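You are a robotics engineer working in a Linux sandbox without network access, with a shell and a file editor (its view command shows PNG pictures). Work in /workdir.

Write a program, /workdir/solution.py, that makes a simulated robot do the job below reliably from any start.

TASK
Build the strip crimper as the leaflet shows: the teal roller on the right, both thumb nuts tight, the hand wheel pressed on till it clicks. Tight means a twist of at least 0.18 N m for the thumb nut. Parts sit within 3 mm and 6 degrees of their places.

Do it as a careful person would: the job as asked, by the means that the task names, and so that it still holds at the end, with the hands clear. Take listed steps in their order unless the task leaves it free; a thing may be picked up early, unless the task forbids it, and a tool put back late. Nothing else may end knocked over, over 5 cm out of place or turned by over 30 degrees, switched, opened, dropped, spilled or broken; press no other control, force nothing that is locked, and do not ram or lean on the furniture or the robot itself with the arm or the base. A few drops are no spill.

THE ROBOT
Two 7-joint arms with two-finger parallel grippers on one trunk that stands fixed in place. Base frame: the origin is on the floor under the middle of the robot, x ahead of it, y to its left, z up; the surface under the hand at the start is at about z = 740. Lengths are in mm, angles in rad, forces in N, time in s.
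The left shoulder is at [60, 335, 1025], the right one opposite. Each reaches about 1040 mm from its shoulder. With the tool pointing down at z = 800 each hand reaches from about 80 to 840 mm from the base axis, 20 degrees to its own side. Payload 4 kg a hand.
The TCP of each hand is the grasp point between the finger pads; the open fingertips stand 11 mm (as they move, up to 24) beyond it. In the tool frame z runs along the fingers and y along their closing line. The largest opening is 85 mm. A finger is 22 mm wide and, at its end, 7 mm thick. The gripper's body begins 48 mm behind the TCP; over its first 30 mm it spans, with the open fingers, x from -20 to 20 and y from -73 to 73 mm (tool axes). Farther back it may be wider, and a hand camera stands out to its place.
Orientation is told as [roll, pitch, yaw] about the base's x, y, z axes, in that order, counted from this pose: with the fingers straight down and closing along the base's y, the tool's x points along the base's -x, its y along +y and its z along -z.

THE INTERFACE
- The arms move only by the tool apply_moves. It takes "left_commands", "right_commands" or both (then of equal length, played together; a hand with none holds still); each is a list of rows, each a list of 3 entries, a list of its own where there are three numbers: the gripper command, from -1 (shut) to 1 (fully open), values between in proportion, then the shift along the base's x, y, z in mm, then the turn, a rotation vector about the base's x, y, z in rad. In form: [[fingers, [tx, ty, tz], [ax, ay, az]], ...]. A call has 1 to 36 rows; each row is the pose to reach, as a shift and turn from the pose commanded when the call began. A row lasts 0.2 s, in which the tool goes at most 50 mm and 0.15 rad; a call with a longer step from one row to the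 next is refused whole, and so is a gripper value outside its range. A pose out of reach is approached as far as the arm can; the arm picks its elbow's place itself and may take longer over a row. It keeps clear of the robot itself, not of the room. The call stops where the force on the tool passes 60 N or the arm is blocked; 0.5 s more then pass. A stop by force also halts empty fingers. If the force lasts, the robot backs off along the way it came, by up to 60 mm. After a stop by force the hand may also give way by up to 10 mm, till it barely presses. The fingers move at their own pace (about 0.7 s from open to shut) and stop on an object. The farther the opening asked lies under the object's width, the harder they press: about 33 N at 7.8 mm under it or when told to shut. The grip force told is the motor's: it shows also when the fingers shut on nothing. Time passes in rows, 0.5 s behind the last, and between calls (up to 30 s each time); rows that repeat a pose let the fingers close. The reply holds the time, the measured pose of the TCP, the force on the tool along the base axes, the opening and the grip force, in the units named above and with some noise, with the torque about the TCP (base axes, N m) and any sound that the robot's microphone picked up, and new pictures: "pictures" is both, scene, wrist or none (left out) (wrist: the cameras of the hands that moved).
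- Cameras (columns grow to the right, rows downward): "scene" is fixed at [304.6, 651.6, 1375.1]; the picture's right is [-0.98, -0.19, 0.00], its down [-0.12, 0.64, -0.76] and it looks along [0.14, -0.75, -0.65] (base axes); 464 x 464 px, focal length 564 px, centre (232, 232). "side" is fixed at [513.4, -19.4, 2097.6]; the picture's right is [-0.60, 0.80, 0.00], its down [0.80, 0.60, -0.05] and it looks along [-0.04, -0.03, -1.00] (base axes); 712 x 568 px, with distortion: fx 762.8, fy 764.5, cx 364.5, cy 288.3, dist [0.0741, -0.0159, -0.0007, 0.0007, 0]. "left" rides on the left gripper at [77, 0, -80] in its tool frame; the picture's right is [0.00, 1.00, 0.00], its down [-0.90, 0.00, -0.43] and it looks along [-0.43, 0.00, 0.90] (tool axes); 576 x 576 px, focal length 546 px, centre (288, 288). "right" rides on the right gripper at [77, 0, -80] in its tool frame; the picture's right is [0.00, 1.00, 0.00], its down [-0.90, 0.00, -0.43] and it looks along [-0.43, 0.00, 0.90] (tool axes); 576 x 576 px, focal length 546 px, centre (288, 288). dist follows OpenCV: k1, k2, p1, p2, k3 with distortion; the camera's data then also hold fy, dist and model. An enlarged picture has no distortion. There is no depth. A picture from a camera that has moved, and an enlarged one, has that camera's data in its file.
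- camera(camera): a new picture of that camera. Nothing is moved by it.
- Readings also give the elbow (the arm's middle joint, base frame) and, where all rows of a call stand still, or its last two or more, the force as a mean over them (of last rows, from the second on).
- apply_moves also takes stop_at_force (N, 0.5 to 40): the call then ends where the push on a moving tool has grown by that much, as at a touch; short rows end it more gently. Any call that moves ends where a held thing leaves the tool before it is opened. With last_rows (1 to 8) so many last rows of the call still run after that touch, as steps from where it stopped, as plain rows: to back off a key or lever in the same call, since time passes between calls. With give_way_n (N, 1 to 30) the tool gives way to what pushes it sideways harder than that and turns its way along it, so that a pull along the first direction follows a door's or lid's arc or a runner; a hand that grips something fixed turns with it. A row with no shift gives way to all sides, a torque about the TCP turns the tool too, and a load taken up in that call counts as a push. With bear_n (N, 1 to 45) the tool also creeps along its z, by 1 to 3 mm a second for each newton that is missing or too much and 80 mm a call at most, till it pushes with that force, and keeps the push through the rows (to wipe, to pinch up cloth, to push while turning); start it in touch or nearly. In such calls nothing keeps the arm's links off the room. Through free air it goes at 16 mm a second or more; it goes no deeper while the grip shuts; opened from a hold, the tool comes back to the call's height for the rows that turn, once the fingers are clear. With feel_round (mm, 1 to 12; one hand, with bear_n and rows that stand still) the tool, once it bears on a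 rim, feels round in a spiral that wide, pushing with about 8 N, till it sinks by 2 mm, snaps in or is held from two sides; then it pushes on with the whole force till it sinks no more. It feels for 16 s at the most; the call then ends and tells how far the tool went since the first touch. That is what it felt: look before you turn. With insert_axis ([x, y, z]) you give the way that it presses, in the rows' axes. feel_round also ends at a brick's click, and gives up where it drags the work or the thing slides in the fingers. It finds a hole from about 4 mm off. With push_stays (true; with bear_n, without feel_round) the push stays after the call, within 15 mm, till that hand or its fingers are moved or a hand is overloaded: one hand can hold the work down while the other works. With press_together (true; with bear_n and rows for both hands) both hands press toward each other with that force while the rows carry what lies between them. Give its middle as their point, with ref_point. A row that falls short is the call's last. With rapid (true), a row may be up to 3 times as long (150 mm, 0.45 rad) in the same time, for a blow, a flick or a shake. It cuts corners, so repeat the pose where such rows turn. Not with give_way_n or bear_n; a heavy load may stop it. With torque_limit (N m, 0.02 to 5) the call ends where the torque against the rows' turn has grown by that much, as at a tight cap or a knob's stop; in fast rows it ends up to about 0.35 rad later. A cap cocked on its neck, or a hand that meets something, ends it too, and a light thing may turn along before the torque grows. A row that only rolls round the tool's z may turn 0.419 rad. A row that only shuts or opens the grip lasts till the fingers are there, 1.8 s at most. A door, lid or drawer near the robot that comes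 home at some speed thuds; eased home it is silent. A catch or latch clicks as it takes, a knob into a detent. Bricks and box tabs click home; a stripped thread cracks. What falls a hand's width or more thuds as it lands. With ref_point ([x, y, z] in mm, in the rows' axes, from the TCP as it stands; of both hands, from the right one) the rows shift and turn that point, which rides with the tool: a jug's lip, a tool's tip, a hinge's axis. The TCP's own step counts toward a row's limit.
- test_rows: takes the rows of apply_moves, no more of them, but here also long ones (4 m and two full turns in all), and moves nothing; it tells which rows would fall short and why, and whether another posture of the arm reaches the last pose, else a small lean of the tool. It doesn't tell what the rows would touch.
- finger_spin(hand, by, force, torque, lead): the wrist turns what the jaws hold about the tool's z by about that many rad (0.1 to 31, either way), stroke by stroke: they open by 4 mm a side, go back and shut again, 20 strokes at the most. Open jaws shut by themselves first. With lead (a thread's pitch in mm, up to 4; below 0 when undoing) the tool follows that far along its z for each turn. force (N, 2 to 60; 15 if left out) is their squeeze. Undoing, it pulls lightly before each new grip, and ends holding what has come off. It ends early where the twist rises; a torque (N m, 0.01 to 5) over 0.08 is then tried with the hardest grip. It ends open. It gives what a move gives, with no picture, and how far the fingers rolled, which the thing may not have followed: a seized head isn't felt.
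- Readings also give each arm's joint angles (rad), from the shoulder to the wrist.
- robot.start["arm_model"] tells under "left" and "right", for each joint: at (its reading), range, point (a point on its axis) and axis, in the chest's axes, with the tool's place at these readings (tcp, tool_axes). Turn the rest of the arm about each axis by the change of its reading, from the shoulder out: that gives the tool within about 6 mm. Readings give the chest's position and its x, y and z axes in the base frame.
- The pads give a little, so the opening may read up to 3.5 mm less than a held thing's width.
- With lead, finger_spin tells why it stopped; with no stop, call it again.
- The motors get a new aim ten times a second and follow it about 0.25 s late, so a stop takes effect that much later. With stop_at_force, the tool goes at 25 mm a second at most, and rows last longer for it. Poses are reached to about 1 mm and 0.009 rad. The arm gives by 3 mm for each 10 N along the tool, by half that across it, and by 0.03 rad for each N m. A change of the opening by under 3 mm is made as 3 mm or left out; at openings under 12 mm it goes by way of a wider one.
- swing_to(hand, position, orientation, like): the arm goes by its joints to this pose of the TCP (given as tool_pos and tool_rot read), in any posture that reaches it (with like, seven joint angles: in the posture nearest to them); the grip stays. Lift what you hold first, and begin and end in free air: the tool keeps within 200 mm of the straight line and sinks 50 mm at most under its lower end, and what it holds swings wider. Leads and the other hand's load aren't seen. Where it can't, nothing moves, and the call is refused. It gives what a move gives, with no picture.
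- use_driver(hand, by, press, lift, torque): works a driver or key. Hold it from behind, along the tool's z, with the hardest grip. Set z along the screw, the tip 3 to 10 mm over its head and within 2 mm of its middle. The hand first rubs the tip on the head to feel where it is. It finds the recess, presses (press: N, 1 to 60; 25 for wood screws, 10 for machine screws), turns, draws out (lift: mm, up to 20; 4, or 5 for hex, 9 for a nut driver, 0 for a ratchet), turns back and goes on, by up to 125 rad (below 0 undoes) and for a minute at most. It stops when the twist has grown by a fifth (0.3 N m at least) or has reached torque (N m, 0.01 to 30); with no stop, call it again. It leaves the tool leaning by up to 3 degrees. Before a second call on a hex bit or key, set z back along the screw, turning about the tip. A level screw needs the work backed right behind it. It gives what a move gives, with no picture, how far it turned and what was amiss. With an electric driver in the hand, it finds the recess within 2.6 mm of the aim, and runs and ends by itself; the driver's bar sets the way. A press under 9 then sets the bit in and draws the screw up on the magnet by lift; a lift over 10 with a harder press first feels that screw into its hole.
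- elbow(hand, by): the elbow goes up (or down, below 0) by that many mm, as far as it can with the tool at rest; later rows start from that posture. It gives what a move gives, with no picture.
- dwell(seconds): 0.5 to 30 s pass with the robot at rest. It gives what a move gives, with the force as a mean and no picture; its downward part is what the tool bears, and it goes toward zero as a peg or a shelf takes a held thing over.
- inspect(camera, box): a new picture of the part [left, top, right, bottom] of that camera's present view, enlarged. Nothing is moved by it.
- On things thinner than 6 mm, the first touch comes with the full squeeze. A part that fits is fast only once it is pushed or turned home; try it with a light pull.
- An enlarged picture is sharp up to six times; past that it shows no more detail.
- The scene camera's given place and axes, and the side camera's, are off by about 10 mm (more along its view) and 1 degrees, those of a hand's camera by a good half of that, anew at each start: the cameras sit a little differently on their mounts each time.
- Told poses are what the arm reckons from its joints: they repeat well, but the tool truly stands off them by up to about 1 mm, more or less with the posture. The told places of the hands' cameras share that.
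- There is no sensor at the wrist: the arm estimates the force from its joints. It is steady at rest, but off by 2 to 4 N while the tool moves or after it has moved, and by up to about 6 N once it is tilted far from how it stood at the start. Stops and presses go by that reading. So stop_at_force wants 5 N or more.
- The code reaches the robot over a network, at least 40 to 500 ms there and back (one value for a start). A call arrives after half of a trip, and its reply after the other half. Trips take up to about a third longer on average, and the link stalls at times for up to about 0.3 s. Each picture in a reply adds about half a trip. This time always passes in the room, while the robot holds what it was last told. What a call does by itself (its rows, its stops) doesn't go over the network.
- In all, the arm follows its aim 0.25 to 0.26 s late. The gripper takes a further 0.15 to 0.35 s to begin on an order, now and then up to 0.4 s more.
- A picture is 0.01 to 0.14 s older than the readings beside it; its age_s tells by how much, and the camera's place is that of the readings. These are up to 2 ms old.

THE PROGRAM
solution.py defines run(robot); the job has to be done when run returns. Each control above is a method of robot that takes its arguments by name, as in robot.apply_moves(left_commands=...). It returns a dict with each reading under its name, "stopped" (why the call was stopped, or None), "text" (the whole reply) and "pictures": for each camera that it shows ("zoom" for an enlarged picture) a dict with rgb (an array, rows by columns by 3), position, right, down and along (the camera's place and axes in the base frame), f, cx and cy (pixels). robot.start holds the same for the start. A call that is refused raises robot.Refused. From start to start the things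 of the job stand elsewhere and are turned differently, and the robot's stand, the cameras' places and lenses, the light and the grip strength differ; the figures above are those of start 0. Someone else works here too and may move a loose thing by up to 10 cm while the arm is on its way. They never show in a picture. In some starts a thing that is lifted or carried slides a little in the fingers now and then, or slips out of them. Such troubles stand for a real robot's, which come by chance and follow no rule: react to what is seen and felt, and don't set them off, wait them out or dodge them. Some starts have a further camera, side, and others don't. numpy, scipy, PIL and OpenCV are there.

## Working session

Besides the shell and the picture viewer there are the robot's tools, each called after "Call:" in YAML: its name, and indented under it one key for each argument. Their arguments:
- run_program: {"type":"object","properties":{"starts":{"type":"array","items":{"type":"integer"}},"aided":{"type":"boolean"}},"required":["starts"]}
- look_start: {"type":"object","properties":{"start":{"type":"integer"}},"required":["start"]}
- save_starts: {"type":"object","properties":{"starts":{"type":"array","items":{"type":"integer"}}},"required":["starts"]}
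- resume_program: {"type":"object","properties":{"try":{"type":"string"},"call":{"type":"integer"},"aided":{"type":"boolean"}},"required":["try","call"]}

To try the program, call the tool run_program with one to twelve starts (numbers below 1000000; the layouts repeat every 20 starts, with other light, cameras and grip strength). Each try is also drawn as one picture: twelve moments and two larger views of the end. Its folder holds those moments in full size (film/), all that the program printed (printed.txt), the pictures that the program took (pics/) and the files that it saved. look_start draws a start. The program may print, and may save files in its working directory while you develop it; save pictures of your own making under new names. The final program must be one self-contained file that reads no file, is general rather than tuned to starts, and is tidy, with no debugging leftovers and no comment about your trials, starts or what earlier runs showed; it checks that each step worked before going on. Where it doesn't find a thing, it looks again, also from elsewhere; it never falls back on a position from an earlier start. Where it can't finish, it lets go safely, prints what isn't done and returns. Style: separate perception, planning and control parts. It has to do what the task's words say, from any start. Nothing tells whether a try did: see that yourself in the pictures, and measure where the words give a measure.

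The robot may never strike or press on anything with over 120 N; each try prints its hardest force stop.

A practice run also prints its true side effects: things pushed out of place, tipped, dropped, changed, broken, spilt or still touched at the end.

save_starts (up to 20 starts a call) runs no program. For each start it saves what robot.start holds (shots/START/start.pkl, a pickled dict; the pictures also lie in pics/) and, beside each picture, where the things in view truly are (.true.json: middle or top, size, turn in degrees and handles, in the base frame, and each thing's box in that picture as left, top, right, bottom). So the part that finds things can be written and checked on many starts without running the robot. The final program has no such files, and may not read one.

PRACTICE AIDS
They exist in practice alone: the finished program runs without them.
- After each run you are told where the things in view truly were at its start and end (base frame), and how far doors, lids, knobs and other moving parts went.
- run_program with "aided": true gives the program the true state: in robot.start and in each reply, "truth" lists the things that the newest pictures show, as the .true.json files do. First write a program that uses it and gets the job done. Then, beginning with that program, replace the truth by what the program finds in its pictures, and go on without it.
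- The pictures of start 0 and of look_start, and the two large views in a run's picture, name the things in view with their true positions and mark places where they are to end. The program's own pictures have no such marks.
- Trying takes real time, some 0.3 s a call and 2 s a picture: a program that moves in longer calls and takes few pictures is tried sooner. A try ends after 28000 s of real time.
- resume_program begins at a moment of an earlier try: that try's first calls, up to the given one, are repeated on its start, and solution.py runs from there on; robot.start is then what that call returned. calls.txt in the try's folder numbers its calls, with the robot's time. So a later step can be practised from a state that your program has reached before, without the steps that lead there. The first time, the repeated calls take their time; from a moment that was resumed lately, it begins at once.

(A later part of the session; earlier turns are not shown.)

```bash
cd /workdir && cat src/f_arm.py src/g_planning.py
```

```text
# =============================================================================
# Planning: what an arm can reach, and the ways between poses
# =============================================================================

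def tool_axes(yaw, tilt=(0, 0, 0)):
    return turn(tilt) @ turn(yaw * Z) @ DOWN


def yaw_and_tilt(axes):
    tilt = turn_onto(-Z, axes[:, 2])
    return heading((turn(-tilt) @ axes @ DOWN)[:, 0]), tilt


class Arm:
    """An arm's geometry, taken with the elbow straight above the line from shoulder to wrist."""

    def __init__(self, model, chest):
        points = np.array(model['point'])
        self.shoulder = points[1] + chest
        self.outward = np.sign(self.shoulder[1])
        self.upper = np.linalg.norm(points[3] - points[1])
        self.fore = np.linalg.norm(points[5] - points[3])
        self.hand = np.linalg.norm(model['tcp'] - points[5])
        self.roll_sense = np.sign(np.dot(model['axis'][6], model['tool_axes'][2]))

    def wrist(self, poses):
        return poses[..., :3, 3] - self.hand * poses[..., :3, 2]

    def posture(self, poses):
        """For each pose: shoulder-wrist span, elbow's place, and the three wrist angles."""
        line = self.wrist(poses) - self.shoulder
        span = np.linalg.norm(line, axis=1)
        along = line / span[:, None]
        side = unit(np.cross(Z, along))
        share = np.clip((self.upper ** 2 + span ** 2 - self.fore ** 2) / (2 * self.upper * span), -1, 1)[:, None]
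        elbow = self.upper * (share * along + np.sqrt(1 - share ** 2) * np.cross(along, side))
        fore = unit(line - elbow)
        local = np.stack([np.cross(side, fore), side, fore], 1) @ poses[:, :3, :3] * (-1, -1, 1)
        twist = np.arctan2(local[:, 1, 2], local[:, 0, 2])
        roll = np.arctan2(local[:, 2, 1], -local[:, 2, 0])
        return span, self.shoulder + elbow, twist, np.arccos(np.clip(local[:, 2, 2], -1, 1)), roll

    def strain(self, poses):
        """How near each pose is to the arm's limits: 0 is easy, infinity is out of reach."""
        span, _, twist, bend, roll = self.posture(poses)
        total = np.zeros(len(poses))
        for value, easy, limit in ((span, 660, 715), (-span, -310, -262), (abs(twist), 1.3, 2.3),
                                   (bend, 1.7, 1.98), (-bend, -0.7, -0.3), (abs(roll), 2.2, 2.8),
                                   (-self.outward * poses[:, 1, 3], 120, 270)):
            excess = np.maximum((value - easy) / (limit - easy), 0)
            total += np.where(excess > 1, np.inf, excess ** 2)
        return total

    def swivel(self, pose, elbow):
        """How far the elbow has swung outward from straight up."""
        along = unit(self.wrist(pose) - self.shoulder)
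        side = unit(np.cross(Z, along))
        return self.outward * np.arctan2((elbow - self.shoulder) @ side, (elbow - self.shoulder) @ np.cross(along, side))

    def sweep(self, start, goal, roll, pace):
        """Poses round the shoulder from start to goal, turning the way that the last joint allows."""
        (yaw, tilt), (goal_yaw, goal_tilt) = yaw_and_tilt(start[:3, :3]), yaw_and_tilt(goal[:3, :3])
        here, there = (np.array([np.hypot(*p[:2]), heading(p), p[2]])
                       for p in (start[:3, 3] - self.shoulder, goal[:3, 3] - self.shoulder))
        length = np.linalg.norm((there - here) * (1, max(here[0], there[0]), 1))
        ways = []
        for swing in wrap(goal_yaw - yaw) + 2 * np.pi * np.array([0, -1, 1]):
            count = int(max(length / pace, (abs(swing) + np.linalg.norm(goal_tilt - tilt)) / 0.13)) + 1
            shares = np.arange(1, count + 1) / count
            reach, bearing, height = (here + shares[:, None] * (there - here)).T
            poses = np.tile(np.eye(4), (count, 1, 1))
            poses[:, :3, 3] = self.shoulder + np.c_[reach * np.cos(bearing), reach * np.sin(bearing), height]
            poses[:, :3, :3] = (turn(tilt + shares[:, None] * (goal_tilt - tilt))
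                                @ turn(np.outer(yaw + shares * swing, Z)) @ DOWN)
            ways.append((abs(np.unwrap(np.r_[roll, self.posture(poses)[4]])[-1]), poses))
        return min(ways, key=lambda way: way[0])[1]


def straight(start, goal, pace, turn_pace=0.1):
    shift, swing = goal[:3, 3] - start[:3, 3], turn_vector(goal[:3, :3] @ start[:3, :3].T)
    count = int(max(np.linalg.norm(shift) / pace, np.linalg.norm(swing) / turn_pace)) + 1
    return [shifted(turned(start, swing * n / count), shift * n / count) for n in range(1, count + 1)]
# =============================================================================
# Planning: the world as last seen, grips, viewpoints and routes
# =============================================================================

SAFE_HEIGHT = TABLE + BASE_HEIGHT + NECK_TOP + 14
STEEPEST_TILT = 1.02


@dataclass(eq=False)
class Thing:
    name: str
    pose: np.ndarray

    @property
    def kind(self):
        return KINDS[self.name]

    @property
    def place(self):
        return self.pose[:3, 3]

    @property
    def triangles(self):
        return carry(self.pose, SHAPES[self.name].triangles)


class World:
    """What stands where. The poses of built-in parts are kept in the frame of the base."""

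    def __init__(self):
        self.fixtures, self.loose, self.built = {}, [], {}
        self.bare_table = None

    @property
    def base(self):
        return self.fixtures['base']

    def parts(self):
        return [*self.loose, *(Thing(part.name, self.base @ part.pose) for part in self.built.values())]

    def things(self, without=None):
        fixtures = [Thing(name, pose) for name, pose in self.fixtures.items()]
        return [thing for thing in fixtures + self.parts() if thing is not without]

    def screens(self, spot, reach, without=None):
        """The triangles of the things that may hide something within that reach of the spot."""
        found = [thing.triangles for thing in self.things(without)]
        return [triangles for triangles in found
                if (np.maximum(triangles.min((0, 1)) - spot, spot - triangles.max((0, 1)))[:2] < reach).all()]


class Relief:
    """The height of everything on the table, also widened by several margins."""

    PLAN, WALL = Plan(1), 2000

    def __init__(self, world, without=None):
        heights = np.full(self.PLAN.shape, TABLE, np.float32)
        triangles = [thing.triangles for thing in world.things(without) if thing.name != 'leaflet']
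        triangles = np.vstack([np.zeros((0, 3, 3)), *triangles])
        tops, corners = triangles[..., 2].max(1), np.rint(16 * (triangles[..., :2] - self.PLAN.CORNER)).astype(np.int32)
        for index in tops.argsort():
            cv2.fillConvexPoly(heights, corners[index, :, ::-1].copy(), max(float(tops[index]), TABLE), shift=4)
        if 'leaflet' in world.fixtures:
            spots = self.PLAN.spots(TABLE)
            across, behind, _ = carry(inverse(world.fixtures['leaflet']), spots).transpose(2, 0, 1)
            sheet = TABLE + behind * LEAFLET_RISE / LEAFLET_RUN
            heights = np.where(abs(across) < LEAFLET_WIDTH / 2 + 5, np.maximum(heights, sheet), heights).astype(np.float32)
            heights[(behind > LEAFLET_RUN + 10) | (spots[..., 1] < world.bare_table[:, 1].min())] = self.WALL
        self.layers = {0: heights}

    def gaps(self, points, margin):
        """How high the points stand above whatever lies within that margin of them."""
        if margin not in self.layers:
            brush = cv2.getStructuringElement(cv2.MORPH_ELLIPSE if margin < 9 else cv2.MORPH_RECT, (2 * margin + 1,) * 2)
            self.layers[margin] = cv2.dilate(self.layers[0], brush)
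        return points[..., 2] - self.layers[margin][self.PLAN.cells(points)]

    def crowding(self, tool, opening, width):
        """The cost of how near the hand comes to things there; infinite if it would touch."""
        fingers, body = (carry(tool, points) for points in gripper_points(opening, width))
        if self.gaps(fingers, 1).min() < 0.25 or self.gaps(body, 4).min() < 3:
            return np.inf
        return (2.0 * (self.gaps(fingers, 4).min() < 0.25) + 0.7 * (self.gaps(fingers, 8).min() < 0.25)
                + 2.0 * (self.gaps(body, 10).min() < 8))

    def resting(self, part):
        """The part's pose at the height where it rests on what is under it, if that is near its measured one."""
        gap = self.gaps(carry(part.pose, part.kind.shape.points), 0).min()
        return shifted(part.pose, -gap * Z) if abs(gap) < 2.5 else part.pose


@dataclass
class Grip:
    pose: np.ndarray  # of the tool, in the part's frame
    width: float
    opening: float
    cost: float


def grip_styles(kind):
    """Ways to hold a kind: lean, the point held on its axis, how far the fingertips pass it, a cost."""
    cover = kind.band[1] - kind.tip
    styles = [(0, kind.tip + back, 0, 12 * back / cover) for back in (0, 1, 1.8, 2.7, 4.5) if back < cover - 3]
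    span, middle = kind.band[1] - kind.band[0], np.mean(kind.band)
    for lean in np.outer((0.15, 0.3, 0.45, 0.6, 0.79, 0.96, 1.2, 1.57, 1.95, 2.18, 2.36, 2.55, 2.9), (-1, 1)).ravel():
        for hold in middle + span * np.array([0, -0.25, 0.25]):
            for dip in (-1, 0.5, 2, 4, 8):
                line = np.linspace(*kind.band, 40) - hold
                depth, aside = line * np.cos(lean) + dip, abs(line * np.sin(lean))
                length = span * np.mean((depth > 0.5) & (aside < 10.5) & (aside - depth < 7.6))
                if length > min(0.7 * span, 7):
                    styles.append((lean, hold, dip, 3 + abs(lean) + 3 * max(0, 1 - length / min(span, 18))))
    return styles


@cache
def grip_table(kind):
    """Arrays of all grips on a kind: poses, widths, leans and costs."""
    rows = []
    for lean, hold, dip, style_cost in grip_styles(kind):
        axes = turn(lean * Y) @ DOWN
        for yaw, width, cost in kind.grips:
            pose = frame(hold * Z + (dip - fingertip(width)) * axes[:, 2], axes)
            rows.append((turned(pose, yaw * Z, np.zeros(3)), width, abs(lean), style_cost + cost))
    return [np.array(column) for column in zip(*rows)]


def effort(arm, tools):
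    """The cost of the arm's posture at each tool pose."""
    tilt = np.arccos(np.clip(-tools[:, 2, 2], -1, 1))
    costs = np.full(len(tools), np.inf)
    upright = tilt < STEEPEST_TILT
    if upright.any():
        tools, tilt = tools[upright], tilt[upright]
        strain = np.maximum(arm.strain(tools), arm.strain(frame(60 * Z) @ tools))
        costs[upright] = 3 * strain + 0.25 * abs(arm.posture(tools)[4]) + 2 * tilt ** 2
    return costs


def best_target(arm, relief, hold, width, targets):
    """Of (cost, pose) targets, the cheapest at which a tool at `hold` in the part's frame can let go."""
    tools = np.array([pose for _, pose in targets]).reshape(-1, 4, 4) @ hold
    costs = effort(arm, tools) + [cost for cost, _ in targets]
    best = np.inf, None
    for index in costs.argsort()[:40]:
        if costs[index] >= best[0]:
            break
        cost = costs[index] + relief.crowding(tools[index], width + 7, width)
        if cost < best[0]:
            best = cost, targets[index][1]
    return best


def best_grip(arm, relief, part, targets, greatest_lean=np.pi):
    """The cheapest grip that can both take the part and set it at one of the targets, or None."""
    kind, pose = part.kind, relief.resting(part)
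    poses, widths, leans, costs = grip_table(kind)
    if kind.reversible:
        poses = np.vstack([poses, frame(axes=turn(np.pi * X)) @ poses])
        widths, leans, costs = np.tile([widths, leans, costs], 2)
    tools = pose @ poses
    slant = abs(tools[:, 2, 1])
    costs = np.where((leans <= greatest_lean) & (slant < 0.45), costs + effort(arm, tools) + 10 * slant, np.inf)
    best, placing = None, {}
    for index in costs.argsort()[:1500]:
        bound = best.cost if best else np.inf
        if costs[index] >= bound:
            break
        tool, width = tools[index], widths[index]
        style = (*poses[index, 2].round(2), width, index if kind.period > np.pi else 0)
        if costs[index] + placing.get(style, 0) >= bound:
            continue
        room, opening = min((extra + max(relief.crowding(shifted(tool, -back * tool[:3, 2]), width + spare, width)
                                         for back in (0, 20)), width + spare) for spare, extra in ((13, 0), (7, 1)))
        if costs[index] + room < bound:
            if style not in placing:
                placing[style] = best_target(arm, relief, upended(kind, poses[index]), width, targets)[0]
            if costs[index] + room + placing[style] < bound:
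                best = Grip(poses[index], width, opening, costs[index] + room + placing[style])
    return best


def upended(kind, tool):
    """A tool pose in the part's frame, told from the nearer end if the part is alike at both ends."""
    return frame(axes=turn(np.pi * X)) @ tool if kind.reversible and tool[2, 2] > 0 else tool


def seat_targets(world, seat):
    """The poses in which a part may be let go at its seat."""
    kind, phase = seat.kind, 0.0
    if kind.name == 'teal roller':
        phase = TOOTH_PITCH / 2 - heading(world.built['yellow roller'].pose[:, 0])
    period = kind.period or np.pi / 12
    return [(0, shifted(world.base @ seat.pose(spin), seat.slack * Z))
            for spin in phase + period * np.arange(round(2 * np.pi / period))]


def table_targets(world, relief, kind, near, axes):
    """Poses at free spots of the table, for a part with that orientation but any heading."""
    spots = np.c_[world.bare_table, np.full(len(world.bare_table), TABLE)]
    room = 30 + 10 * int(abs(kind.shape.points[:, :2]).max() / 10)
    inland = (spots[:, 0] > spots[:, 0].min() + 50 + room) & (abs(spots[:, 1]) < 400)
    spots, chosen = spots[inland & (relief.gaps(spots, room) > -1)], []
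    for spot in spots[np.linalg.norm(spots - near, axis=1).argsort()]:
        if len(chosen) < 8 and all(np.linalg.norm(spot - other) > 70 for other in chosen):
            chosen.append(spot)
    rise = -(kind.shape.points @ axes[2]).min()
    return [(np.linalg.norm(spot - near) / 100, frame(spot + rise * Z, turn(yaw * Z) @ axes))
            for spot in chosen for yaw in np.arange(16) * np.pi / 8]


@cache
def view_table():
    """Tool poses that show the origin from close by, with the ray to it and a cost."""
    rows = []
    for tilt in (0 * X, 0.3 * X, -0.3 * X, 0.3 * Y, -0.3 * Y):
        for yaw in np.arange(16) * np.pi / 8:
            axes = tool_axes(yaw, tilt)
            for ahead, aside in ((0.25, -0.2), (0.25, 0.2), (0.7, -0.25), (0.7, 0.25)):
                ray = axes @ unit([-ahead, aside, 1])
                rows.append((frame(-255 * ray - axes @ CAMERA_MOUNT[:3, 3], axes), ray, 3 * np.linalg.norm(tilt)))
    return [np.array(column) for column in zip(*rows)]


def viewpoint(arm, relief, spot, now, slant, earlier):
    """A tool pose for a look at the spot, about `slant` off the vertical and unlike the earlier rays."""
    poses, rays, costs = view_table()
    poses = frame(spot) @ poses
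    swing = np.arccos(np.clip(poses[:, :3, 0] @ now[:3, 0], -1, 1))
    costs = costs + effort(arm, poses) + 0.6 * swing + 5 * abs(np.arccos(-rays[:, 2]) - slant)
    costs += 3 * (relief.gaps(spot + 10 * Z - np.arange(25, 200, 5)[:, None, None] * rays, 4).min(0) < 0)
    for ray in earlier:
        costs += 6 * (rays @ ray > np.cos(0.45))
    for index in costs.argsort():
        points = carry(poses[index], np.vstack(gripper_points(85, 85)))
        if np.isfinite(costs[index]) and points[:, 2].min() > SAFE_HEIGHT and relief.gaps(points, 15).min() > 10:
            return poses[index], rays[index]
    return None, None


def lifted(tool, points):
    """The tool pose raised so far that these points of it pass over everything that is built."""
    return shifted(tool, max(0, SAFE_HEIGHT - carry(tool, points)[:, 2].min()) * Z)


def route(arm, relief, start, roll, goal, points, pace):
    """Poses from start to goal, both at a safe height; drawn back toward the shoulder where need be."""
    ways = []
    for back in (0, 60, 130):
        ends = [shifted(pose, back * unit((arm.shoulder - pose[:3, 3]) * (1, 1, 0))
                        * (np.hypot(*(pose[:3, 3] - arm.shoulder)[:2]) > 300 + back)) for pose in (start, goal)]
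        way = list(arm.sweep(*ends, roll, pace))
        if back:
            way = [*straight(start, ends[0], pace), *way, *straight(ends[1], goal, pace)]
        way = [lifted(pose, points) for pose in way]
        ways.append((min(5, min(relief.gaps(carry(pose, points), 4).min() for pose in way)), way))
        if ways[-1][0] == 5:
            break
    return max(ways, key=lambda entry: entry[0])[1]
```

```bash
cd /workdir && cat src/h_hand.py dev/x_log.py dev/lib.py dev/lg.sh dev/sub.py dev/build.py
```

```text
# =============================================================================
# Control: one hand
# =============================================================================

class Setback(Exception):
    """A step did not work out; the job looks again and goes on from there."""


class Hand:
    """One arm with its gripper and camera. Its poses are in the frame of its own pictures."""

    def __init__(self, robot, side):
        self.robot, self.side = robot, side
        self.arm = Arm(robot.start['arm_model'][side], np.array(robot.start['chest position']))
        self.mount_error = np.eye(4)
        self.offsets = [np.zeros(6)]
        self.fingers, self.held, self.width, self.tint = 1.0, None, None, None
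        self.read(robot.start)
        self.aim = self.pose

    def read(self, reply):
        self.reply = reply
        axes = Rotation.from_euler('xyz', reply[f'{self.side}_tool_rot']).as_matrix() @ DOWN
        self.reading = frame(reply[f'{self.side}_tool_pos'], axes)
        offset = np.mean(self.offsets[-8:], 0)
        self.pose = shifted(turned(self.reading, offset[3:]), offset[:3])
        self.opening = reply[f'{self.side}_opening']
        self.elbow = np.array(reply[f'{self.side}_elbow'])
        self.roll = self.arm.roll_sense * reply[f'{self.side}_joint angles'][6]
        self.force = np.array(reply.get(f'{self.side}_mean force', reply[f'{self.side}_wrist_force']))
        self.stopped = reply['stopped']

    @property
    def points(self):
        """Points, in the tool frame, on the hand and on what it holds."""
        opening = 5 * np.ceil(self.opening / 5)
        load = [carry(self.held.pose, self.held.kind.shape.points[::5])] if self.held else []
        return np.vstack([*gripper_points(opening, opening - 5), *load])

    def load_screens(self):
        return [carry(self.pose, self.held.triangles)] if self.held else []

    def play(self, poses, rest=0, **options):
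        """Runs through at most 36 poses in one call; true if nothing stopped it."""
        start, poses = self.aim, [*poses, *[poses[-1]] * rest]
        rows = [[self.fingers, (pose[:3, 3] - start[:3, 3]).tolist(),
                 turn_vector(pose[:3, :3] @ start[:3, :3].T).tolist()] for pose in poses]
        self.read(self.robot.apply_moves(**{f'{self.side}_commands': rows}, **options))
        self.aim = poses[-1]
        if 'on the row' in self.reply['text']:
            way = unit(poses[-1][:3, 3] - start[:3, 3])
            self.aim = shifted(poses[-1], way * (way @ (self.pose - poses[-1])[:3, 3]))
        elif self.stopped or 'measured one' in self.reply['text']:
            self.aim = self.pose
        return not self.stopped

    def follow(self, poses, rest=2):
        """Follows a way through free air, piece by piece, keeping the elbow up."""
        poses = list(poses)
        while poses:
            count = 1
            while count < min(len(poses), 30) and self.drift_to(poses[count]) < 1:
                count += 1
            piece, poses = poses[:count], poses[count:]
            if not self.play(piece, 0 if poses else rest):
                raise Setback(f'the {self.side} arm was stopped: {self.stopped}')
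            if np.linalg.norm(self.pose[:3, 3] - piece[-1][:3, 3]) > 15:
                raise Setback(f'the {self.side} arm fell short')
            if not -0.6 < self.arm.swivel(self.pose, self.elbow) < 0.35:
                self.raise_elbow()

    def drift_to(self, pose):
        """A measure of how far the elbow may swing on the way to that pose; 1 is enough for one call."""
        swing = turn_vector(pose[:3, :3] @ self.aim[:3, :3].T)
        return abs(swing[2]) / 1.1 + np.hypot(*swing[:2]) / 0.4 + np.linalg.norm((pose - self.aim)[:2, 3]) / 600

    def raise_elbow(self):
        aim = self.aim
        self.read(self.robot.elbow(hand=self.side, by=200))
        if self.stopped or 'measured one' in self.reply['text']:
            self.aim = self.pose
            self.play(straight(self.aim, aim, 10), 1)

    def allowing_for_lag(self, goal):
        """The aim that brings the tool to the goal if it stays as far off its aim as it is now."""
        shift, swing = deviation(self.aim, self.pose)
        return shifted(turned(goal, swing), np.clip(shift, -1.5, 1.5))

    def feel(self, goal, pace=1.0, force=6):
        """Goes straight toward the goal; true if it got there without a touch."""
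        poses = straight(self.aim, goal, pace)
        for piece in np.array_split(poses, len(poses) // 34 + 1):
            if not self.play(piece, 1, stop_at_force=force):
                return False
        return True

    def set_opening(self, width):
        self.fingers = float(np.interp(width, OPENINGS, FINGER_COMMANDS))
        self.play([self.aim], 2)

    def take(self, part, width):
        """Shuts the fingers on a part, given in the tool frame; true if they stop at its width."""
        self.set_opening(0)
        self.held, self.width = part, width
        return self.holds()

    def holds(self):
        if self.held and not -4.5 < self.opening - self.width < 2.5:
            self.held = None
        return self.held is not None

    def let_go(self):
        self.set_opening(self.width + 7)
        self.held = None

    def look(self, point=None, size=None):
        """A picture of the whole view, or of `size` mm round a point."""
        if point is None:
            reply = self.robot.camera(camera=self.side)
            data = reply['pictures'][self.side]
        else:
            camera = self.robot.start['pictures'][self.side]
            width = len(camera['rgb'])
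            local = carry(inverse(self.pose @ CAMERA_MOUNT @ self.mount_error), point)
            half = np.clip(camera['f'] * size / local[2], width / 6, width) / 2
            middle = np.clip((camera['cx'], camera['cy']) + camera['f'] * local[:2] / local[2], half, width - half)
            reply = self.robot.inspect(camera=self.side, box=np.r_[middle - half, middle + half].round().tolist())
            data = reply['pictures']['zoom']
        picture = Picture(data, self.mount_error)
        self.offsets.append(np.r_[(picture.tool - self.reading)[:3, 3],
                                  turn_vector(picture.tool[:3, :3] @ self.reading[:3, :3].T)])
        self.pose = picture.tool
        picture.screens.append(carry(self.pose, finger_screen(self.opening)))
        return picture
import pickle as _pk, time as _time, traceback as _tb, os as _os
np.set_printoptions(precision=2,suppress=True,linewidth=220)
_LOG=open('log.txt','w'); _S=dict(calls=0,n=0,t=0,truth={},job=None)
def L(*a):
    print('[%d %.0fs]'%(_S['calls'],_S['t']),*a,file=_LOG,flush=True)
class Spy:
    def __init__(s,robot): s.robot=robot; s.start=robot.start; s.Refused=robot.Refused
    def __getattr__(s,n):
        def f(**k):
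            r=getattr(s.robot,n)(**k); _S['calls']+=1; _S['t']=r.get('t',_S['t'])
            extra=[l for l in r['text'].split('\n') if not l.startswith(('t:','left_','right_','chest','left joints','right joints','picture','stopped','stops so'))and l.strip() and '.png' not in l]
            opts={a:b for a,b in k.items() if not a.endswith('commands')}
            if n not in('camera','inspect') and (r.get('stopped') or extra or n=='finger_spin' or 'bear_n' in k):
                h=k.get('hand') or ('left' if 'left_commands' in k else 'right')
                L('   ',n,opts,'|',(r.get('stopped')or'')[:(70 if 'as much as was asked' in (r.get('stopped')or'') else 400)],'|',extra,'F',r.get(h+'_wrist_force'),'T',r.get(h+'_torque'),'P',r.get(h+'_tool_pos'),'w',r.get(h+'_opening'))
            return r
        return f
def _draw(pic,shape,pose,screens=()):
    im=pic.rgb[:,:,::-1].copy()
    idx=shape.visible_edges(pose,pic.eye,[*pic.screens,*screens])
    for u in pic.project(carry(pose,shape.points[idx])):
        if abs(u).max()<1e4: cv2.circle(im,tuple(int(round(v*16)) for v in u),14,(255,0,255),-1,cv2.LINE_AA,4)
    return im
def _save(tag,pics,shape,pose,screens,data):
    _S['n']+=1; name='d%03d_%s'%(_S['n'],tag.replace(' ','-'))
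    cv2.imwrite(name+'.jpg',np.hstack([_draw(p,shape,pose,screens) for p in pics]),[cv2.IMWRITE_JPEG_QUALITY,88])
    _pk.dump(dict(pics=[dict(jpg=cv2.imencode('.jpg',p.rgb,[cv2.IMWRITE_JPEG_QUALITY,96])[1],told=p.told,f=p.focal,c=p.centre+.5,fix=p.mount_error.copy(),screens=[s.astype(np.float32) for s in p.screens],tint=getattr(p,'tint',None)) for p in pics],pose=pose,screens=[s.astype(np.float32) for s in screens],**data),open(name+'.pkl','wb'))
    return name[:4]
def _wrap(name,after):
    f=globals()[name]
    def g(*a,**k):
        t=_time.process_time(); r=f(*a,**k); after(r,_time.process_time()-t,*a,**k); return r
    globals()[name]=g
def _tilt(p): return round(np.degrees(angle_between(p[:3,2],Z)),1)
_wrap('measure_part',lambda r,t,pics,kind,spot,screens=():L(_save('part_'+kind.name,pics,kind.shape,r[1],screens,dict(kind=kind.name,start=spot)),'part',kind.name,'%.2f'%r[0],r[1][:3,3],'tilt',_tilt(r[1]),'%.0fs'%t))
_wrap('confirm_part',lambda r,t,pics,kind,pose,screens:L(_save('confirm_'+kind.name,pics,kind.shape,r[1],screens,dict(kind=kind.name,start=pose)),'confirm',kind.name,'%.2f'%r[0],deviation(r[1],pose).ravel()*[1,1,1,57,57,57]))
_wrap('measure_held',lambda r,t,pic,kind,exp:L(_save('held_'+kind.name,[pic],kind.shape,pic.tool@r[1],(),dict(kind=kind.name,start=exp)),'held',kind.name,'%.2f'%r[0],r[1][:3,3],'d',deviation(r[1],exp).ravel()*[1,1,1,57,57,57],'%.0fs'%t))
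_wrap('measure_base',lambda r,t,pics,pose,screens,**k:L(_save('base',pics,SHAPES['base'],r[1],screens,dict(start=pose)),'base','%.2f'%r[0],r[1][:3,3],'d',deviation(r[1],pose).ravel()*[1,1,1,57,57,57]))
_wrap('measure_built',lambda r,t,pics,kind,home,screens:L(_save('built_'+kind.name,pics,kind.shape,r[1],screens,dict(kind=kind.name,start=home)),'built',kind.name,'%.2f'%r[0],'d',deviation(r[1],home).ravel()*[1,1,1,57,57,57]))
_wrap('measure_mount',lambda r,t,*a:L('mount %.2f'%r[1]))
_wrap('find_slabs',lambda r,t,*a:L('slabs',[(n,round(v[0],2),v[1][:2,3].round().tolist(),round(np.degrees(heading(v[1][:,0])))) for n,v in r.items()]))
def _method(cls,name,before=None,after=None):
    f=getattr(cls,name)
    def g(*a,**k):
        if before: before(*a,**k)
        r=f(*a,**k)
        if after: after(r,*a,**k)
        return r
    setattr(cls,name,g)
def _state(job,seat):
    L('=====',seat.label)
    w=job.world
    _pk.dump(dict(fixtures=w.fixtures,loose=[(p.name,p.pose) for p in w.loose],built={k:(p.name,p.pose) for k,p in w.built.items()},bare=w.bare_table,start={k:v for k,v in job.robot.start.items() if k in('arm_model','pictures')},
      working=job.working.side,hands=[dict(mount_error=h.mount_error,offsets=h.offsets,fingers=h.fingers,tint=h.tint,aim=h.aim,width=h.width,held=h.held and (h.held.name,h.held.pose),reply={k:v for k,v in h.reply.items() if k not in('pictures','truth')}) for h in job.hands]),open('state_%d.pkl'%_S['calls'],'wb'))
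_method(Job,'build_in',_state)
_method(Job,'pick',lambda j,h,p,g:L('pick',h.side,p.name,p.place,'cost %.1f open %.0f'%(g.cost,g.opening),'yaw,tilt',(lambda y,t:(round(y,2),t))(*yaw_and_tilt((p.pose@g.pose)[:3,:3]))))
_method(Job,'set_down',lambda j,h,t:L('set_down',t[:3,3],_tilt(t)))
_method(Job,'recover',lambda j,*a:L('RECOVER'))
_method(Hand,'take',after=lambda r,h,p,w:L('take',r,h.opening,w))
def _mount(j,h,seat,spin): _S['m']=(j,seat,spin)
_method(Job,'mount',_mount)
def _where(h):
    if _S.get('m') and h.held and h.held.kind is _S['m'][1].kind:
        j,seat,spin=_S['m']; d=deviation(h.pose@h.held.pose,j.home(seat,spin)).ravel()*[1,1,1,57,57,57]
        return d if np.hypot(*d[:2])<10 else None
_method(Hand,'feel',after=lambda r,h,*a,**k:_where(h) is not None and L('feel',r,'off home',_where(h),'F',h.force))
_print=print
def print(*a,**k):
    _print(*a,**k)
    if 'file' not in k: L('PRINT',*a)
_run=run
def run(robot):
    try:
        if not globals().get('RESUME'): return _run(Spy(robot))
        st=_pk.load(open(RESUME,'rb')); spy=Spy(robot); _S['calls']=int(RESUME.split('_')[-1][:-4])
        spy.start={**st['hands'][0]['reply'],**st['hands'][1]['reply'],**st['start']}
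        job=Job(spy); w=job.world; w.fixtures=st['fixtures']; w.loose=[Thing(*p) for p in st['loose']]; w.built={k:Thing(*p) for k,p in st['built'].items()}; w.bare_table=st['bare']
        for h,d in zip(job.hands,st['hands']):
            h.__dict__.update(d); h.held=d['held'] and Thing(*d['held']); h.read(d['reply'])
            if h.side==st['working']: job.working=h
        job.relief=Relief(w); resumed(job)
    except Exception:
        print(_tb.format_exc()[-900:])
def resumed(job):
    job.build([s for s in STEPS if s.label not in job.world.built]); job.park(job.working)
import os; os.environ['OMP_NUM_THREADS']=os.environ['OPENBLAS_NUM_THREADS']='1'
import glob,pickle,sys,os,json
_g=globals()
for _f in sorted(glob.glob('/workdir/src/*.py')):
    exec(compile(open(_f).read(),_f,'exec'),_g)
sys.path.insert(0,'/workdir/dev')
from mont import mont
np.set_printoptions(precision=3,suppress=True,linewidth=200)
def draw(pic,items,k=1,screens=()):
    im=cv2.resize(pic.rgb[:,:,::-1].copy(),None,fx=k,fy=k,interpolation=cv2.INTER_CUBIC)
    for shape,pose in items:
        idx=shape.visible_edges(pose,pic.eye,[*pic.screens,*screens])
        for u in (pic.project(carry(pose,shape.points[idx]))+.5)*k-.5:
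            if abs(u).max()<1e4: cv2.circle(im,tuple(int(round(v*16)) for v in u),12,(255,0,255),-1,cv2.LINE_AA,4)
    return im
def loadpic(f,fix):
    d=json.load(open(f[:-4]+'.json')); d['rgb']=cv2.imread(f)[:,:,::-1].copy(); return Picture(d,fix)
def unlog(l,fix=None):
    t=l['told']
    return Picture(dict(rgb=l['rgb'],position=t[:3,3],right=t[:3,0],down=t[:3,1],along=t[:3,2],f=l['f'],cx=l['c'][0],cy=l['c'][1]),np.eye(4) if fix is None else fix)
def bgr(l): return l['rgb'][:,:,::-1].copy()
def load(s,run='009'): return pickle.load(open(f'/workdir/runs/{run}_start{s}/log.pkl','rb'))
STARTS=[0,1,2,3,4,5,7,10,13,15,18,19]
NAMES={'axle pin':'pin','thick washer':'washer','short fluted roller':"yellow roller",'necked fluted roller':"teal roller",'slotted strip guide':'guide','spacer':'spacer','top plate':'plate','thumb nut':'nut','hand wheel':'wheel','crimper base':'base'}
def pics(st,tag,D=None):
    D=D or load(st); C=pickle.load(open('/workdir/dev/cal.pkl','rb')); out=[]
    for l in D['log']:
        if l['tag']==tag:
            p=unlog(l,C[st,l['h']]); p.screens=[carry(p.tool,finger_screen(l['opening']))]; p.l=l; p.h=l['h']; out.append(p)
    return out
def dbg(f):
    d=pickle.load(open(f,'rb')); P=[]
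    for l in d['pics']:
        p=unlog(dict(l,rgb=cv2.imdecode(l['jpg'],1)),l['fix']); p.screens=[s.astype(float) for s in l['screens']]; p.tint=l['tint']; P.append(p)
    d['pics']=P; d['screens']=[s.astype(float) for s in d['screens']]; d['file']=f
    return d
def state(f):
    st=pickle.load(open(f,'rb')); w=World(); w.fixtures=st['fixtures']; w.loose=[Thing(*p) for p in st['loose']]; w.built={k:Thing(*p) for k,p in st['built'].items()}; w.bare_table=st['bare']
    arms=[Arm(st['start']['arm_model'][s],np.array([0,0,1025])) for s in('left','right')]
    return st,w,arms
#!/bin/bash
# usage: lg.sh run_dir from_pattern nlines
sed -e 's/stopped in row \([0-9]*\) ([a-z]* hand): the force on the tool changed[^|]*|/F@\1 |/' -e 's/apply_moves //' -e "s/{'stop_at_force': \([0-9]*\)}/saf\1/" -e 's/ | \[\] / /' -e 's/  */ /g' /workdir/runs/$1/log.txt | grep -A${3:-40} -m1 -- "$2" | cut -c1-${4:-260}
def sub(p,*pairs):
    p='/workdir/'+p; s=open(p).read()
    for a,b in pairs:
        assert a in s,(p,a)
        s=s.replace(a,b)
    open(p,'w').write(s)
def between(p,a,b,new):
    p='/workdir/'+p; s=open(p).read()
    i=s.index(a); j=s.index(b,i) if b else len(s)
    open(p,'w').write(s[:i]+new+s[j:])
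import glob,sys
parts=[open(f).read().strip('\n') for f in sorted(glob.glob('/workdir/src/*.py'))]
parts+=[open(f).read().strip('\n') for f in sys.argv[1:]]
open('/workdir/solution.py','w').write('\n\n\n'.join(parts)+'\n')
```

```bash
cd /workdir && cat src/i_job.py
```

```text
# =============================================================================
# Control: the job
# =============================================================================

SURVEY_VIEWS = (((380, 50, 1090), 0, 0.3), ((520, 50, 1090), 0, 0), ((520, 220, 1090), 0.2, 0),
                ((380, 220, 1090), 0.2, 0.3), ((380, 370, 1090), 0.5, 0.3), ((520, 370, 1090), 0.5, 0))
PARKED = (380, 380, 1060), 0.6, 0
SEARCH_ORDER = ('teal roller', 'plate', 'guide', 'wheel', 'yellow roller', 'nut', 'washer', 'spacer', 'pin')
SURE = 0.38
NUT_TORQUE = 0.3


class Job:
    def __init__(self, robot):
        self.robot, self.world = robot, World()
        self.hands = [Hand(robot, side) for side in ('left', 'right')]
        self.working = min(self.hands, key=lambda hand: abs(hand.pose[1, 3]))
        self.relief = Relief(self.world)

    # ------------------------------------------------------------- getting about

    def rise(self, hand):
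        goal = lifted(hand.aim, hand.points)
        if goal[2, 3] > hand.aim[2, 3] + 1:
            hand.follow(straight(hand.aim, goal, 8 if hand.held else 15), 1)

    def travel(self, hand, goal):
        """Goes at a safe height to the goal, or to the place above it, with the other hand out of the way."""
        if hand is not self.working:
            self.park(self.working)
            self.working = hand
        self.rise(hand)
        points = hand.points
        hand.follow(route(hand.arm, self.relief, hand.aim, hand.roll, lifted(goal, points), points, 25 if hand.held else 38))

    def go_to_station(self, hand, place, yaw, pitch):
        outward = hand.arm.outward
        self.travel(hand, frame(np.array(place) * (1, outward, 1), tool_axes(outward * yaw, pitch * Y)))

    def park(self, hand):
        self.working = hand
        self.go_to_station(hand, *PARKED)

    # ------------------------------------------------------------- looking round

    def calibrate(self, hand):
        for opening in (60, 45, 70, 30):
            hand.set_opening(opening)
            error, score = measure_mount(hand.look(carry(hand.pose, (0, 0, 4)), opening + 35), hand.opening)
            if score > 0.65:
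                hand.mount_error[:] = error
                return
            self.go_to_station(hand, (330 + 2 * opening, 380, 1060), 0.6, 0)
        raise Setback(f'the {hand.side} camera does not show the fingers clearly')

    def survey(self, variation):
        """Looks over the whole table and brings the world up to date."""
        pictures, offset = [], np.array([[0, 0, 0], [-25, 45, -30], [-25, -45, -30]])[variation % 3]
        for hand in sorted(self.hands, key=lambda hand: hand is not self.working):
            if not hand.held:
                hand.set_opening(85)
            own = []
            for place, yaw, pitch in SURVEY_VIEWS:
                self.go_to_station(hand, place + offset, yaw, pitch)
                own.append(hand.look())
                own[-1].screens += hand.load_screens()
            hand.tint = table_tint(own)
            for picture in own:
                picture.tint = hand.tint
            pictures += own
        self.map_table(pictures)
        self.take_stock(pictures)

    def map_table(self, pictures):
        for picture in pictures:
            picture.masks = colour_masks(picture, picture.tint)
        found = {'leaflet': find_leaflet(pictures)}
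        for picture in pictures:
            picture.screens.append(Thing('leaflet', found['leaflet'][1]).triangles)
            picture.masks = colour_masks(picture, picture.tint)
        found.update(find_slabs(pictures))
        for name, (score, pose) in found.items():
            if score < 0.3:
                raise Setback(f'the {name} was not found')
        self.world.fixtures = {name: pose for name, (_, pose) in found.items()}
        self.world.bare_table = find_bare_table(pictures)
        self.relief = Relief(self.world)

    def take_stock(self, pictures):
        """Finds and measures every part that is still to be built in."""
        world, former = self.world, self.world.loose
        world.loose = []
        wanted = [seat.kind.name for seat in STEPS if seat.label not in world.built]
        for hand in self.hands:
            if hand.held:
                wanted.remove(hand.held.name)
        for name in SEARCH_ORDER:
            spots = [spot for _, spot in sightings(pictures, KINDS[name])]
            if name == 'pin':
                spots = [*carry(world.fixtures['roller board'], HOLDER_PLACES), *spots]
            missing = wanted.count(name)
            for spot in spots[:missing + 6]:
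                if missing and spot[0] < world.fixtures['leaflet'][0, 3] + 120 and all(
                        np.linalg.norm((part.place - spot)[:2]) > 11 for part in world.parts()):
                    known = [part for part in former if part.name == name and np.linalg.norm((part.place - spot)[:2]) < 7]
                    part = known[0] if known else self.examine(KINDS[name], spot)
                    if part:
                        world.loose.append(part)
                        missing -= 1
        self.relief = Relief(world)

    def examine(self, kind, spot):
        """Measures a part near that spot from two sides; None if there is none."""
        hand = self.hands[int(spot[1] < -30)]
        if hand.held:
            hand = self.hands[int(spot[1] >= -30)]
        if hand.opening < 80:
            self.rise(hand)
            hand.set_opening(85)
        pictures, rays = [], []
        for slant in (0.33, 0.65):
            pose, ray = viewpoint(hand.arm, self.relief, spot, hand.aim, slant, rays)
            if pose is None:
                return None
            self.travel(hand, pose)
            pictures.append(hand.look(spot, view_size(kind)))
            rays.append(ray)
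        share, pose = measure_part(pictures, kind, spot, self.world.screens(spot, 15))
        return Thing(kind.name, settled(kind, pose)) if share > SURE else None

    # ------------------------------------------------------------- handling parts

    def pick(self, hand, part, grip):
        kind, pictures = part.kind, []
        pose = shifted(part.pose, (Relief(self.world, part).resting(part) - part.pose)[:3, 3] / 2)
        screens = self.world.screens(part.place, 40, part)
        goal = pose @ grip.pose
        standoff = (carry(inverse(goal) @ pose, kind.shape.points)[:, 2].min() - fingertip(grip.opening) - 8) * goal[:3, 2]
        self.travel(hand, shifted(goal, standoff + 45 * Z))
        hand.set_opening(grip.opening)
        for nearer in (False, True):
            if nearer and not hand.feel(shifted(pose @ grip.pose, standoff), 5, 10):
                raise Setback(f'something is in the way of the {kind.name}')
            pictures.append(hand.look(pose[:3, 3], view_size(kind) * 0.8))
            share, seen = confirm_part(pictures, kind, pose, screens)
            if share < SURE or np.linalg.norm(seen[:3, 3] - part.place) > 6:
                self.world.loose.remove(part)
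                raise Setback(f'the {kind.name} is no longer where it was')
            pose = seen
        goal = hand.allowing_for_lag(pose @ grip.pose)
        if not hand.feel(goal, 2):
            hand.play([shifted(hand.aim, 1.0 * Z)], 1)
        self.world.loose.remove(part)
        self.relief = Relief(self.world)
        if np.linalg.norm((hand.pose - goal)[:3, 3]) > 4:
            raise Setback(f'the fingers met something beside the {kind.name}')
        held = inverse(upended(kind, inverse(pose) @ hand.pose))
        held[1, 3] = 0
        if not hand.take(Thing(kind.name, held), grip.width):
            raise Setback(f'the fingers missed the {kind.name}')
        self.rise(hand)
        self.check_hold(hand)

    def check_hold(self, hand):
        """Measures how the part sits between the fingers; gives the picture."""
        name = hand.held.name
        if not hand.holds():
            raise Setback(f'the {name} slipped out of the fingers')
        picture = hand.look(carry(hand.pose, hand.held.place), view_size(hand.held.kind) * 0.8)
        share, pose = measure_held(picture, hand.held.kind, hand.held.pose)
        if share > SURE:
            hand.held.pose = pose
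        return picture

    def set_down(self, hand, target):
        """Sets the held part on a free spot of the table, and measures it there."""
        kind = hand.held.kind
        self.travel(hand, target @ inverse(hand.held.pose))
        self.check_hold(hand)
        goal = target @ inverse(hand.held.pose)
        if not hand.feel(shifted(goal, 6 * Z), 4, 8):
            raise Setback(f'the spot for the {kind.name} is not free')
        hand.feel(hand.allowing_for_lag(shifted(goal, -3 * Z)), 0.6, 5)
        hand.let_go()
        part = self.examine(kind, target[:3, 3])
        if not part:
            raise Setback(f'the {kind.name} is not where it was set down')
        self.world.loose.append(part)
        self.relief = Relief(self.world)

    def table_targets(self, part, near, relief):
        """Places for a part that cannot be built in as it lies or is held: upright, or else on its side."""
        targets = table_targets(self.world, relief, part.kind, near, np.eye(3))
        return targets + [(cost + 15, pose) for cost, pose in
                          table_targets(self.world, relief, part.kind, near, turn(np.pi / 2 * Y))]

    def fetch(self, seat):
        """Picks up a part for the seat, or stands one up so that it can be picked up next time."""
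        parts = [part for part in self.world.loose if part.kind is seat.kind]
        if not parts:
            raise Setback(f'no {seat.kind.name} was found')
        reliefs = {part: Relief(self.world, part) for part in parts}
        for direct in (True, False):
            plans = []
            for part, relief in reliefs.items():
                targets = seat_targets(self.world, seat) if direct else self.table_targets(part, part.place, relief)
                for hand in self.hands:
                    grip = best_grip(hand.arm, relief, part, targets, seat.kind.lean if direct else np.pi)
                    if grip:
                        plans.append((grip.cost + 0.5 * (hand is not self.working), hand, part, grip, targets))
            if plans:
                _, hand, part, grip, targets = min(plans, key=lambda plan: plan[0])
                self.pick(hand, part, grip)
                return
        raise Setback(f'the {seat.kind.name} cannot be gripped where it lies')

    # ------------------------------------------------------------- building

    def target_for(self, hand, targets):
        return best_target(hand.arm, self.relief, inverse(hand.held.pose), hand.width, targets)[1]

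    def build_in(self, seat):
        for _ in range(4):
            if not any(hand.held for hand in self.hands):
                self.fetch(seat)
            hand = next(hand for hand in self.hands if hand.held)
            fit = angle_between(hand.held.pose[:3, 2], -Z) < seat.kind.lean + 0.1
            target = self.target_for(hand, seat_targets(self.world, seat)) if fit else None
            if target is not None:
                return self.mount(hand, seat, heading((inverse(self.world.base) @ target)[:, 0]))
            target = self.target_for(hand, self.table_targets(hand.held, hand.pose[:3, 3] * (1, 1, 0) + TABLE * Z, self.relief))
            if target is None:
                raise Setback(f'there is no place to set the {seat.kind.name} down')
            self.set_down(hand, target)
        raise Setback(f'no good grip on the {seat.kind.name} was found')

    def locate_base(self, hand, pictures, **options):
        screens = [Thing(part.name, self.world.base @ part.pose).triangles for part in self.world.built.values()]
        share, pose = measure_base(pictures, self.world.base, screens, **options)
        if share < 0.35:
            raise Setback('the base is no longer where it was')
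        self.world.fixtures['base'] = pose

    def home(self, seat, spin):
        """The part's pose at its seat: upright, and straight under the point where it enters."""
        base = self.world.base
        mouth = carry(base, (seat.x, seat.y, seat.mouth))
        return frame(mouth + (seat.pose()[2, 3] - seat.mouth) * Z, turn((heading(base[:, 0]) + spin) * Z))

    def mount(self, hand, seat, spin):
        depth = seat.mouth - seat.floor

        def tool_at(rise):
            return shifted(self.home(seat, spin) @ inverse(hand.held.pose), rise * Z)

        def rise_left():
            return (hand.pose - tool_at(0))[2, 3]

        self.travel(hand, tool_at(depth + 10))
        self.check_hold(hand)
        pictures = [hand.look()]
        pictures[0].screens += hand.load_screens()
        self.locate_base(hand, pictures)
        for attempt in range(3):
            hand.feel(tool_at(depth + 7), 4, 10)
            hand.play([hand.aim], 1)
            close = [self.check_hold(hand), hand.look()]
            for picture in close:
                picture.screens += hand.load_screens()
            self.locate_base(hand, pictures + close, reaches=(1.5, 0.8, 0.5, 0.3))
            hand.play(straight(hand.aim, hand.allowing_for_lag(tool_at(depth + 2.5)), 1.5), 2)
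            hand.feel(hand.allowing_for_lag(tool_at(-3)))
            if seat.kind.name == 'nut':
                self.screw_on(hand, seat)
                break
            if seat.kind.name == 'wheel':
                self.press_on(hand, seat)
                break
            if rise_left() > seat.slack + 1.5:
                hand.play([hand.aim], 2, bear_n=10, feel_round=2.5, insert_axis=[0, 0, -1])
                hand.aim = hand.pose
                hand.feel(shifted(hand.aim, -(rise_left() + 3) * Z))
            if rise_left() < seat.slack + 1.5:
                break
            hand.follow(straight(hand.aim, shifted(hand.aim, (depth + 12 - rise_left()) * Z), 3))
        else:
            raise Setback(f'the {seat.label} does not go home')
        hand.let_go()
        self.rise(hand)
        self.verify(hand, seat, spin)

    def screw_on(self, hand, seat):
        for _ in range(6):
            hand.read(self.robot.finger_spin(hand=hand.side, by=31, force=15, torque=NUT_TORQUE, lead=1.0))
            hand.aim = hand.pose
            if hand.stopped:
                break

    def press_on(self, hand, seat):
        hand.play([hand.aim], 8, bear_n=30)
        hand.aim = hand.pose

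    def verify(self, hand, seat, spin):
        """Checks in a picture that the part sits at its place, and notes how it is turned."""
        hand.set_opening(max(hand.opening, 60))
        home = self.home(seat, spin)
        pictures = [hand.look(home[:3, 3], max(100, view_size(seat.kind)))]
        share, pose = measure_built(pictures, seat.kind, home, self.world.screens(home[:3, 3], 40))
        spin = heading((inverse(self.world.base) @ pose)[:, 0]) if seat.kind.period == TOOTH_PITCH else spin
        self.world.built[seat.label] = Thing(seat.kind.name, seat.pose(spin))
        self.relief = Relief(self.world)

    # ------------------------------------------------------------- the whole

    def prepare(self):
        first = self.working
        self.park(next(hand for hand in self.hands if hand is not first))
        for hand in (self.working, first):
            self.park(hand)
            self.calibrate(hand)
        self.survey(0)

    def recover(self, attempt):
        hand = self.working
        if not hand.holds():
            hand.set_opening(min(85, max(hand.opening + 7, 20)))
        self.rise(hand)
        self.survey(attempt)

    def build(self, seats):
        for seat in seats:
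            for attempt in range(2):
                try:
                    if attempt:
                        self.recover(attempt)
                    self.build_in(seat)
                    break
                except Setback as setback:
                    print(f'{seat.label}: {setback}')
            else:
                return


def run(robot):
    job = Job(robot)
    job.prepare()
    job.build(STEPS)
    job.park(job.working)
```

```bash
cd /workdir && ls runs | tr '\n' ' '; ls runs/011_start3 | grep -v '^d[0-9]' | tr '\n' ' '; ls shots | tr '\n' ' '; ls dev/*.png dev/*.jpg 2>/dev/null | tr '\n' ' '; dev/lg.sh 011_start3 '===== hand wheel' 30
```

```text
002_start0 003_start0 004_start0 005_start0 006_start0 007_start0 008_start0 008_start6 009_start0 009_start1 009_start10 009_start13 009_start15 009_start18 009_start19 009_start2 009_start3 009_start4 009_start5 009_start7 010_start1 010_start2 011_start0 011_start3 011_start4 011_start6 011_start7 011_start8 calls.txt film film.png log.txt pics printed.txt solution.py state_109.pkl state_134.pkl state_158.pkl state_181.pkl state_221.pkl state_238.pkl state_263.pkl state_291.pkl state_318.pkl state_346.pkl state_376.pkl state_437.pkl state_461.pkl state_490.pkl state_546.pkl 0 1 10 11 12 13 14 15 16 17 18 19 2 3 4 5 6 7 8 9 dev/m.png dev/m2.png [546 1342s] ===== hand wheel
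[546 1342s] pick right wheel [ 415.03 -380.51 758.46] cost 1.7 open 52 yaw,tilt (3.09, array([ 0., -0., 0.]))
[553 1358s] d129 confirm wheel 0.81 [ 0.24 -0.58 0.1 -0.03 -0.02 0.18]
[555 1361s] d130 confirm wheel 0.78 [ 0.01 0.04 0.29 -0.04 0.06 -0. ]
[557 1366s] take True 38.8 39.4
[559 1370s] d131 held wheel 0.77 [-0.6 -0.01 20.37] d [-0.23 -0.01 -0.25 -0. 0.14 0.05] 0s
[562 1375s] d132 held wheel 0.79 [-0.52 -0.01 20.25] d [ 0.08 -0. -0.12 -0.03 -0.02 0.06] 0s
[563 1375s] d133 base 0.82 [487.32 -63.59 763.32] d [ 0.71 -0.95 -0.22 -0.01 -0.05 0.07]
[564 1378s] feel True off home [-1.14 0.58 20.84 0.19 -0.29 -0.82] F [ 1.2 -1.9 1.3]
[566 1379s] d134 held wheel 0.79 [-0.47 -0.02 20.23] d [ 0.05 -0.01 -0.01 -0.01 0.09 0.01] 0s
[567 1379s] d135 base 0.77 [487.29 -63.63 763.19] d [-0.03 -0.04 -0.13 0.02 0.01 -0. ]
[569 1385s] saf6 | F@9 F [0.6, -0.7, 1.6] T [0.07, 0.32, 0.02] P [485.4, -80.0, 844.0] w 38.8
[569 1385s] feel False off home [ 0.11 0.62 12.93 0.11 0.07 0.26] F [ 0.6 -0.7 1.6]
[570 1387s] {'bear_n': 30} | F [-5.0, -2.4, 26.4] T [-0.04, 0.35, 0.01] P [486.2, -79.0, 833.0] w 38.8
[574 1393s] d136 built wheel 0.82 d [-0.07 -0.27 5.83 0.6 -0.31 39.3 ]
```

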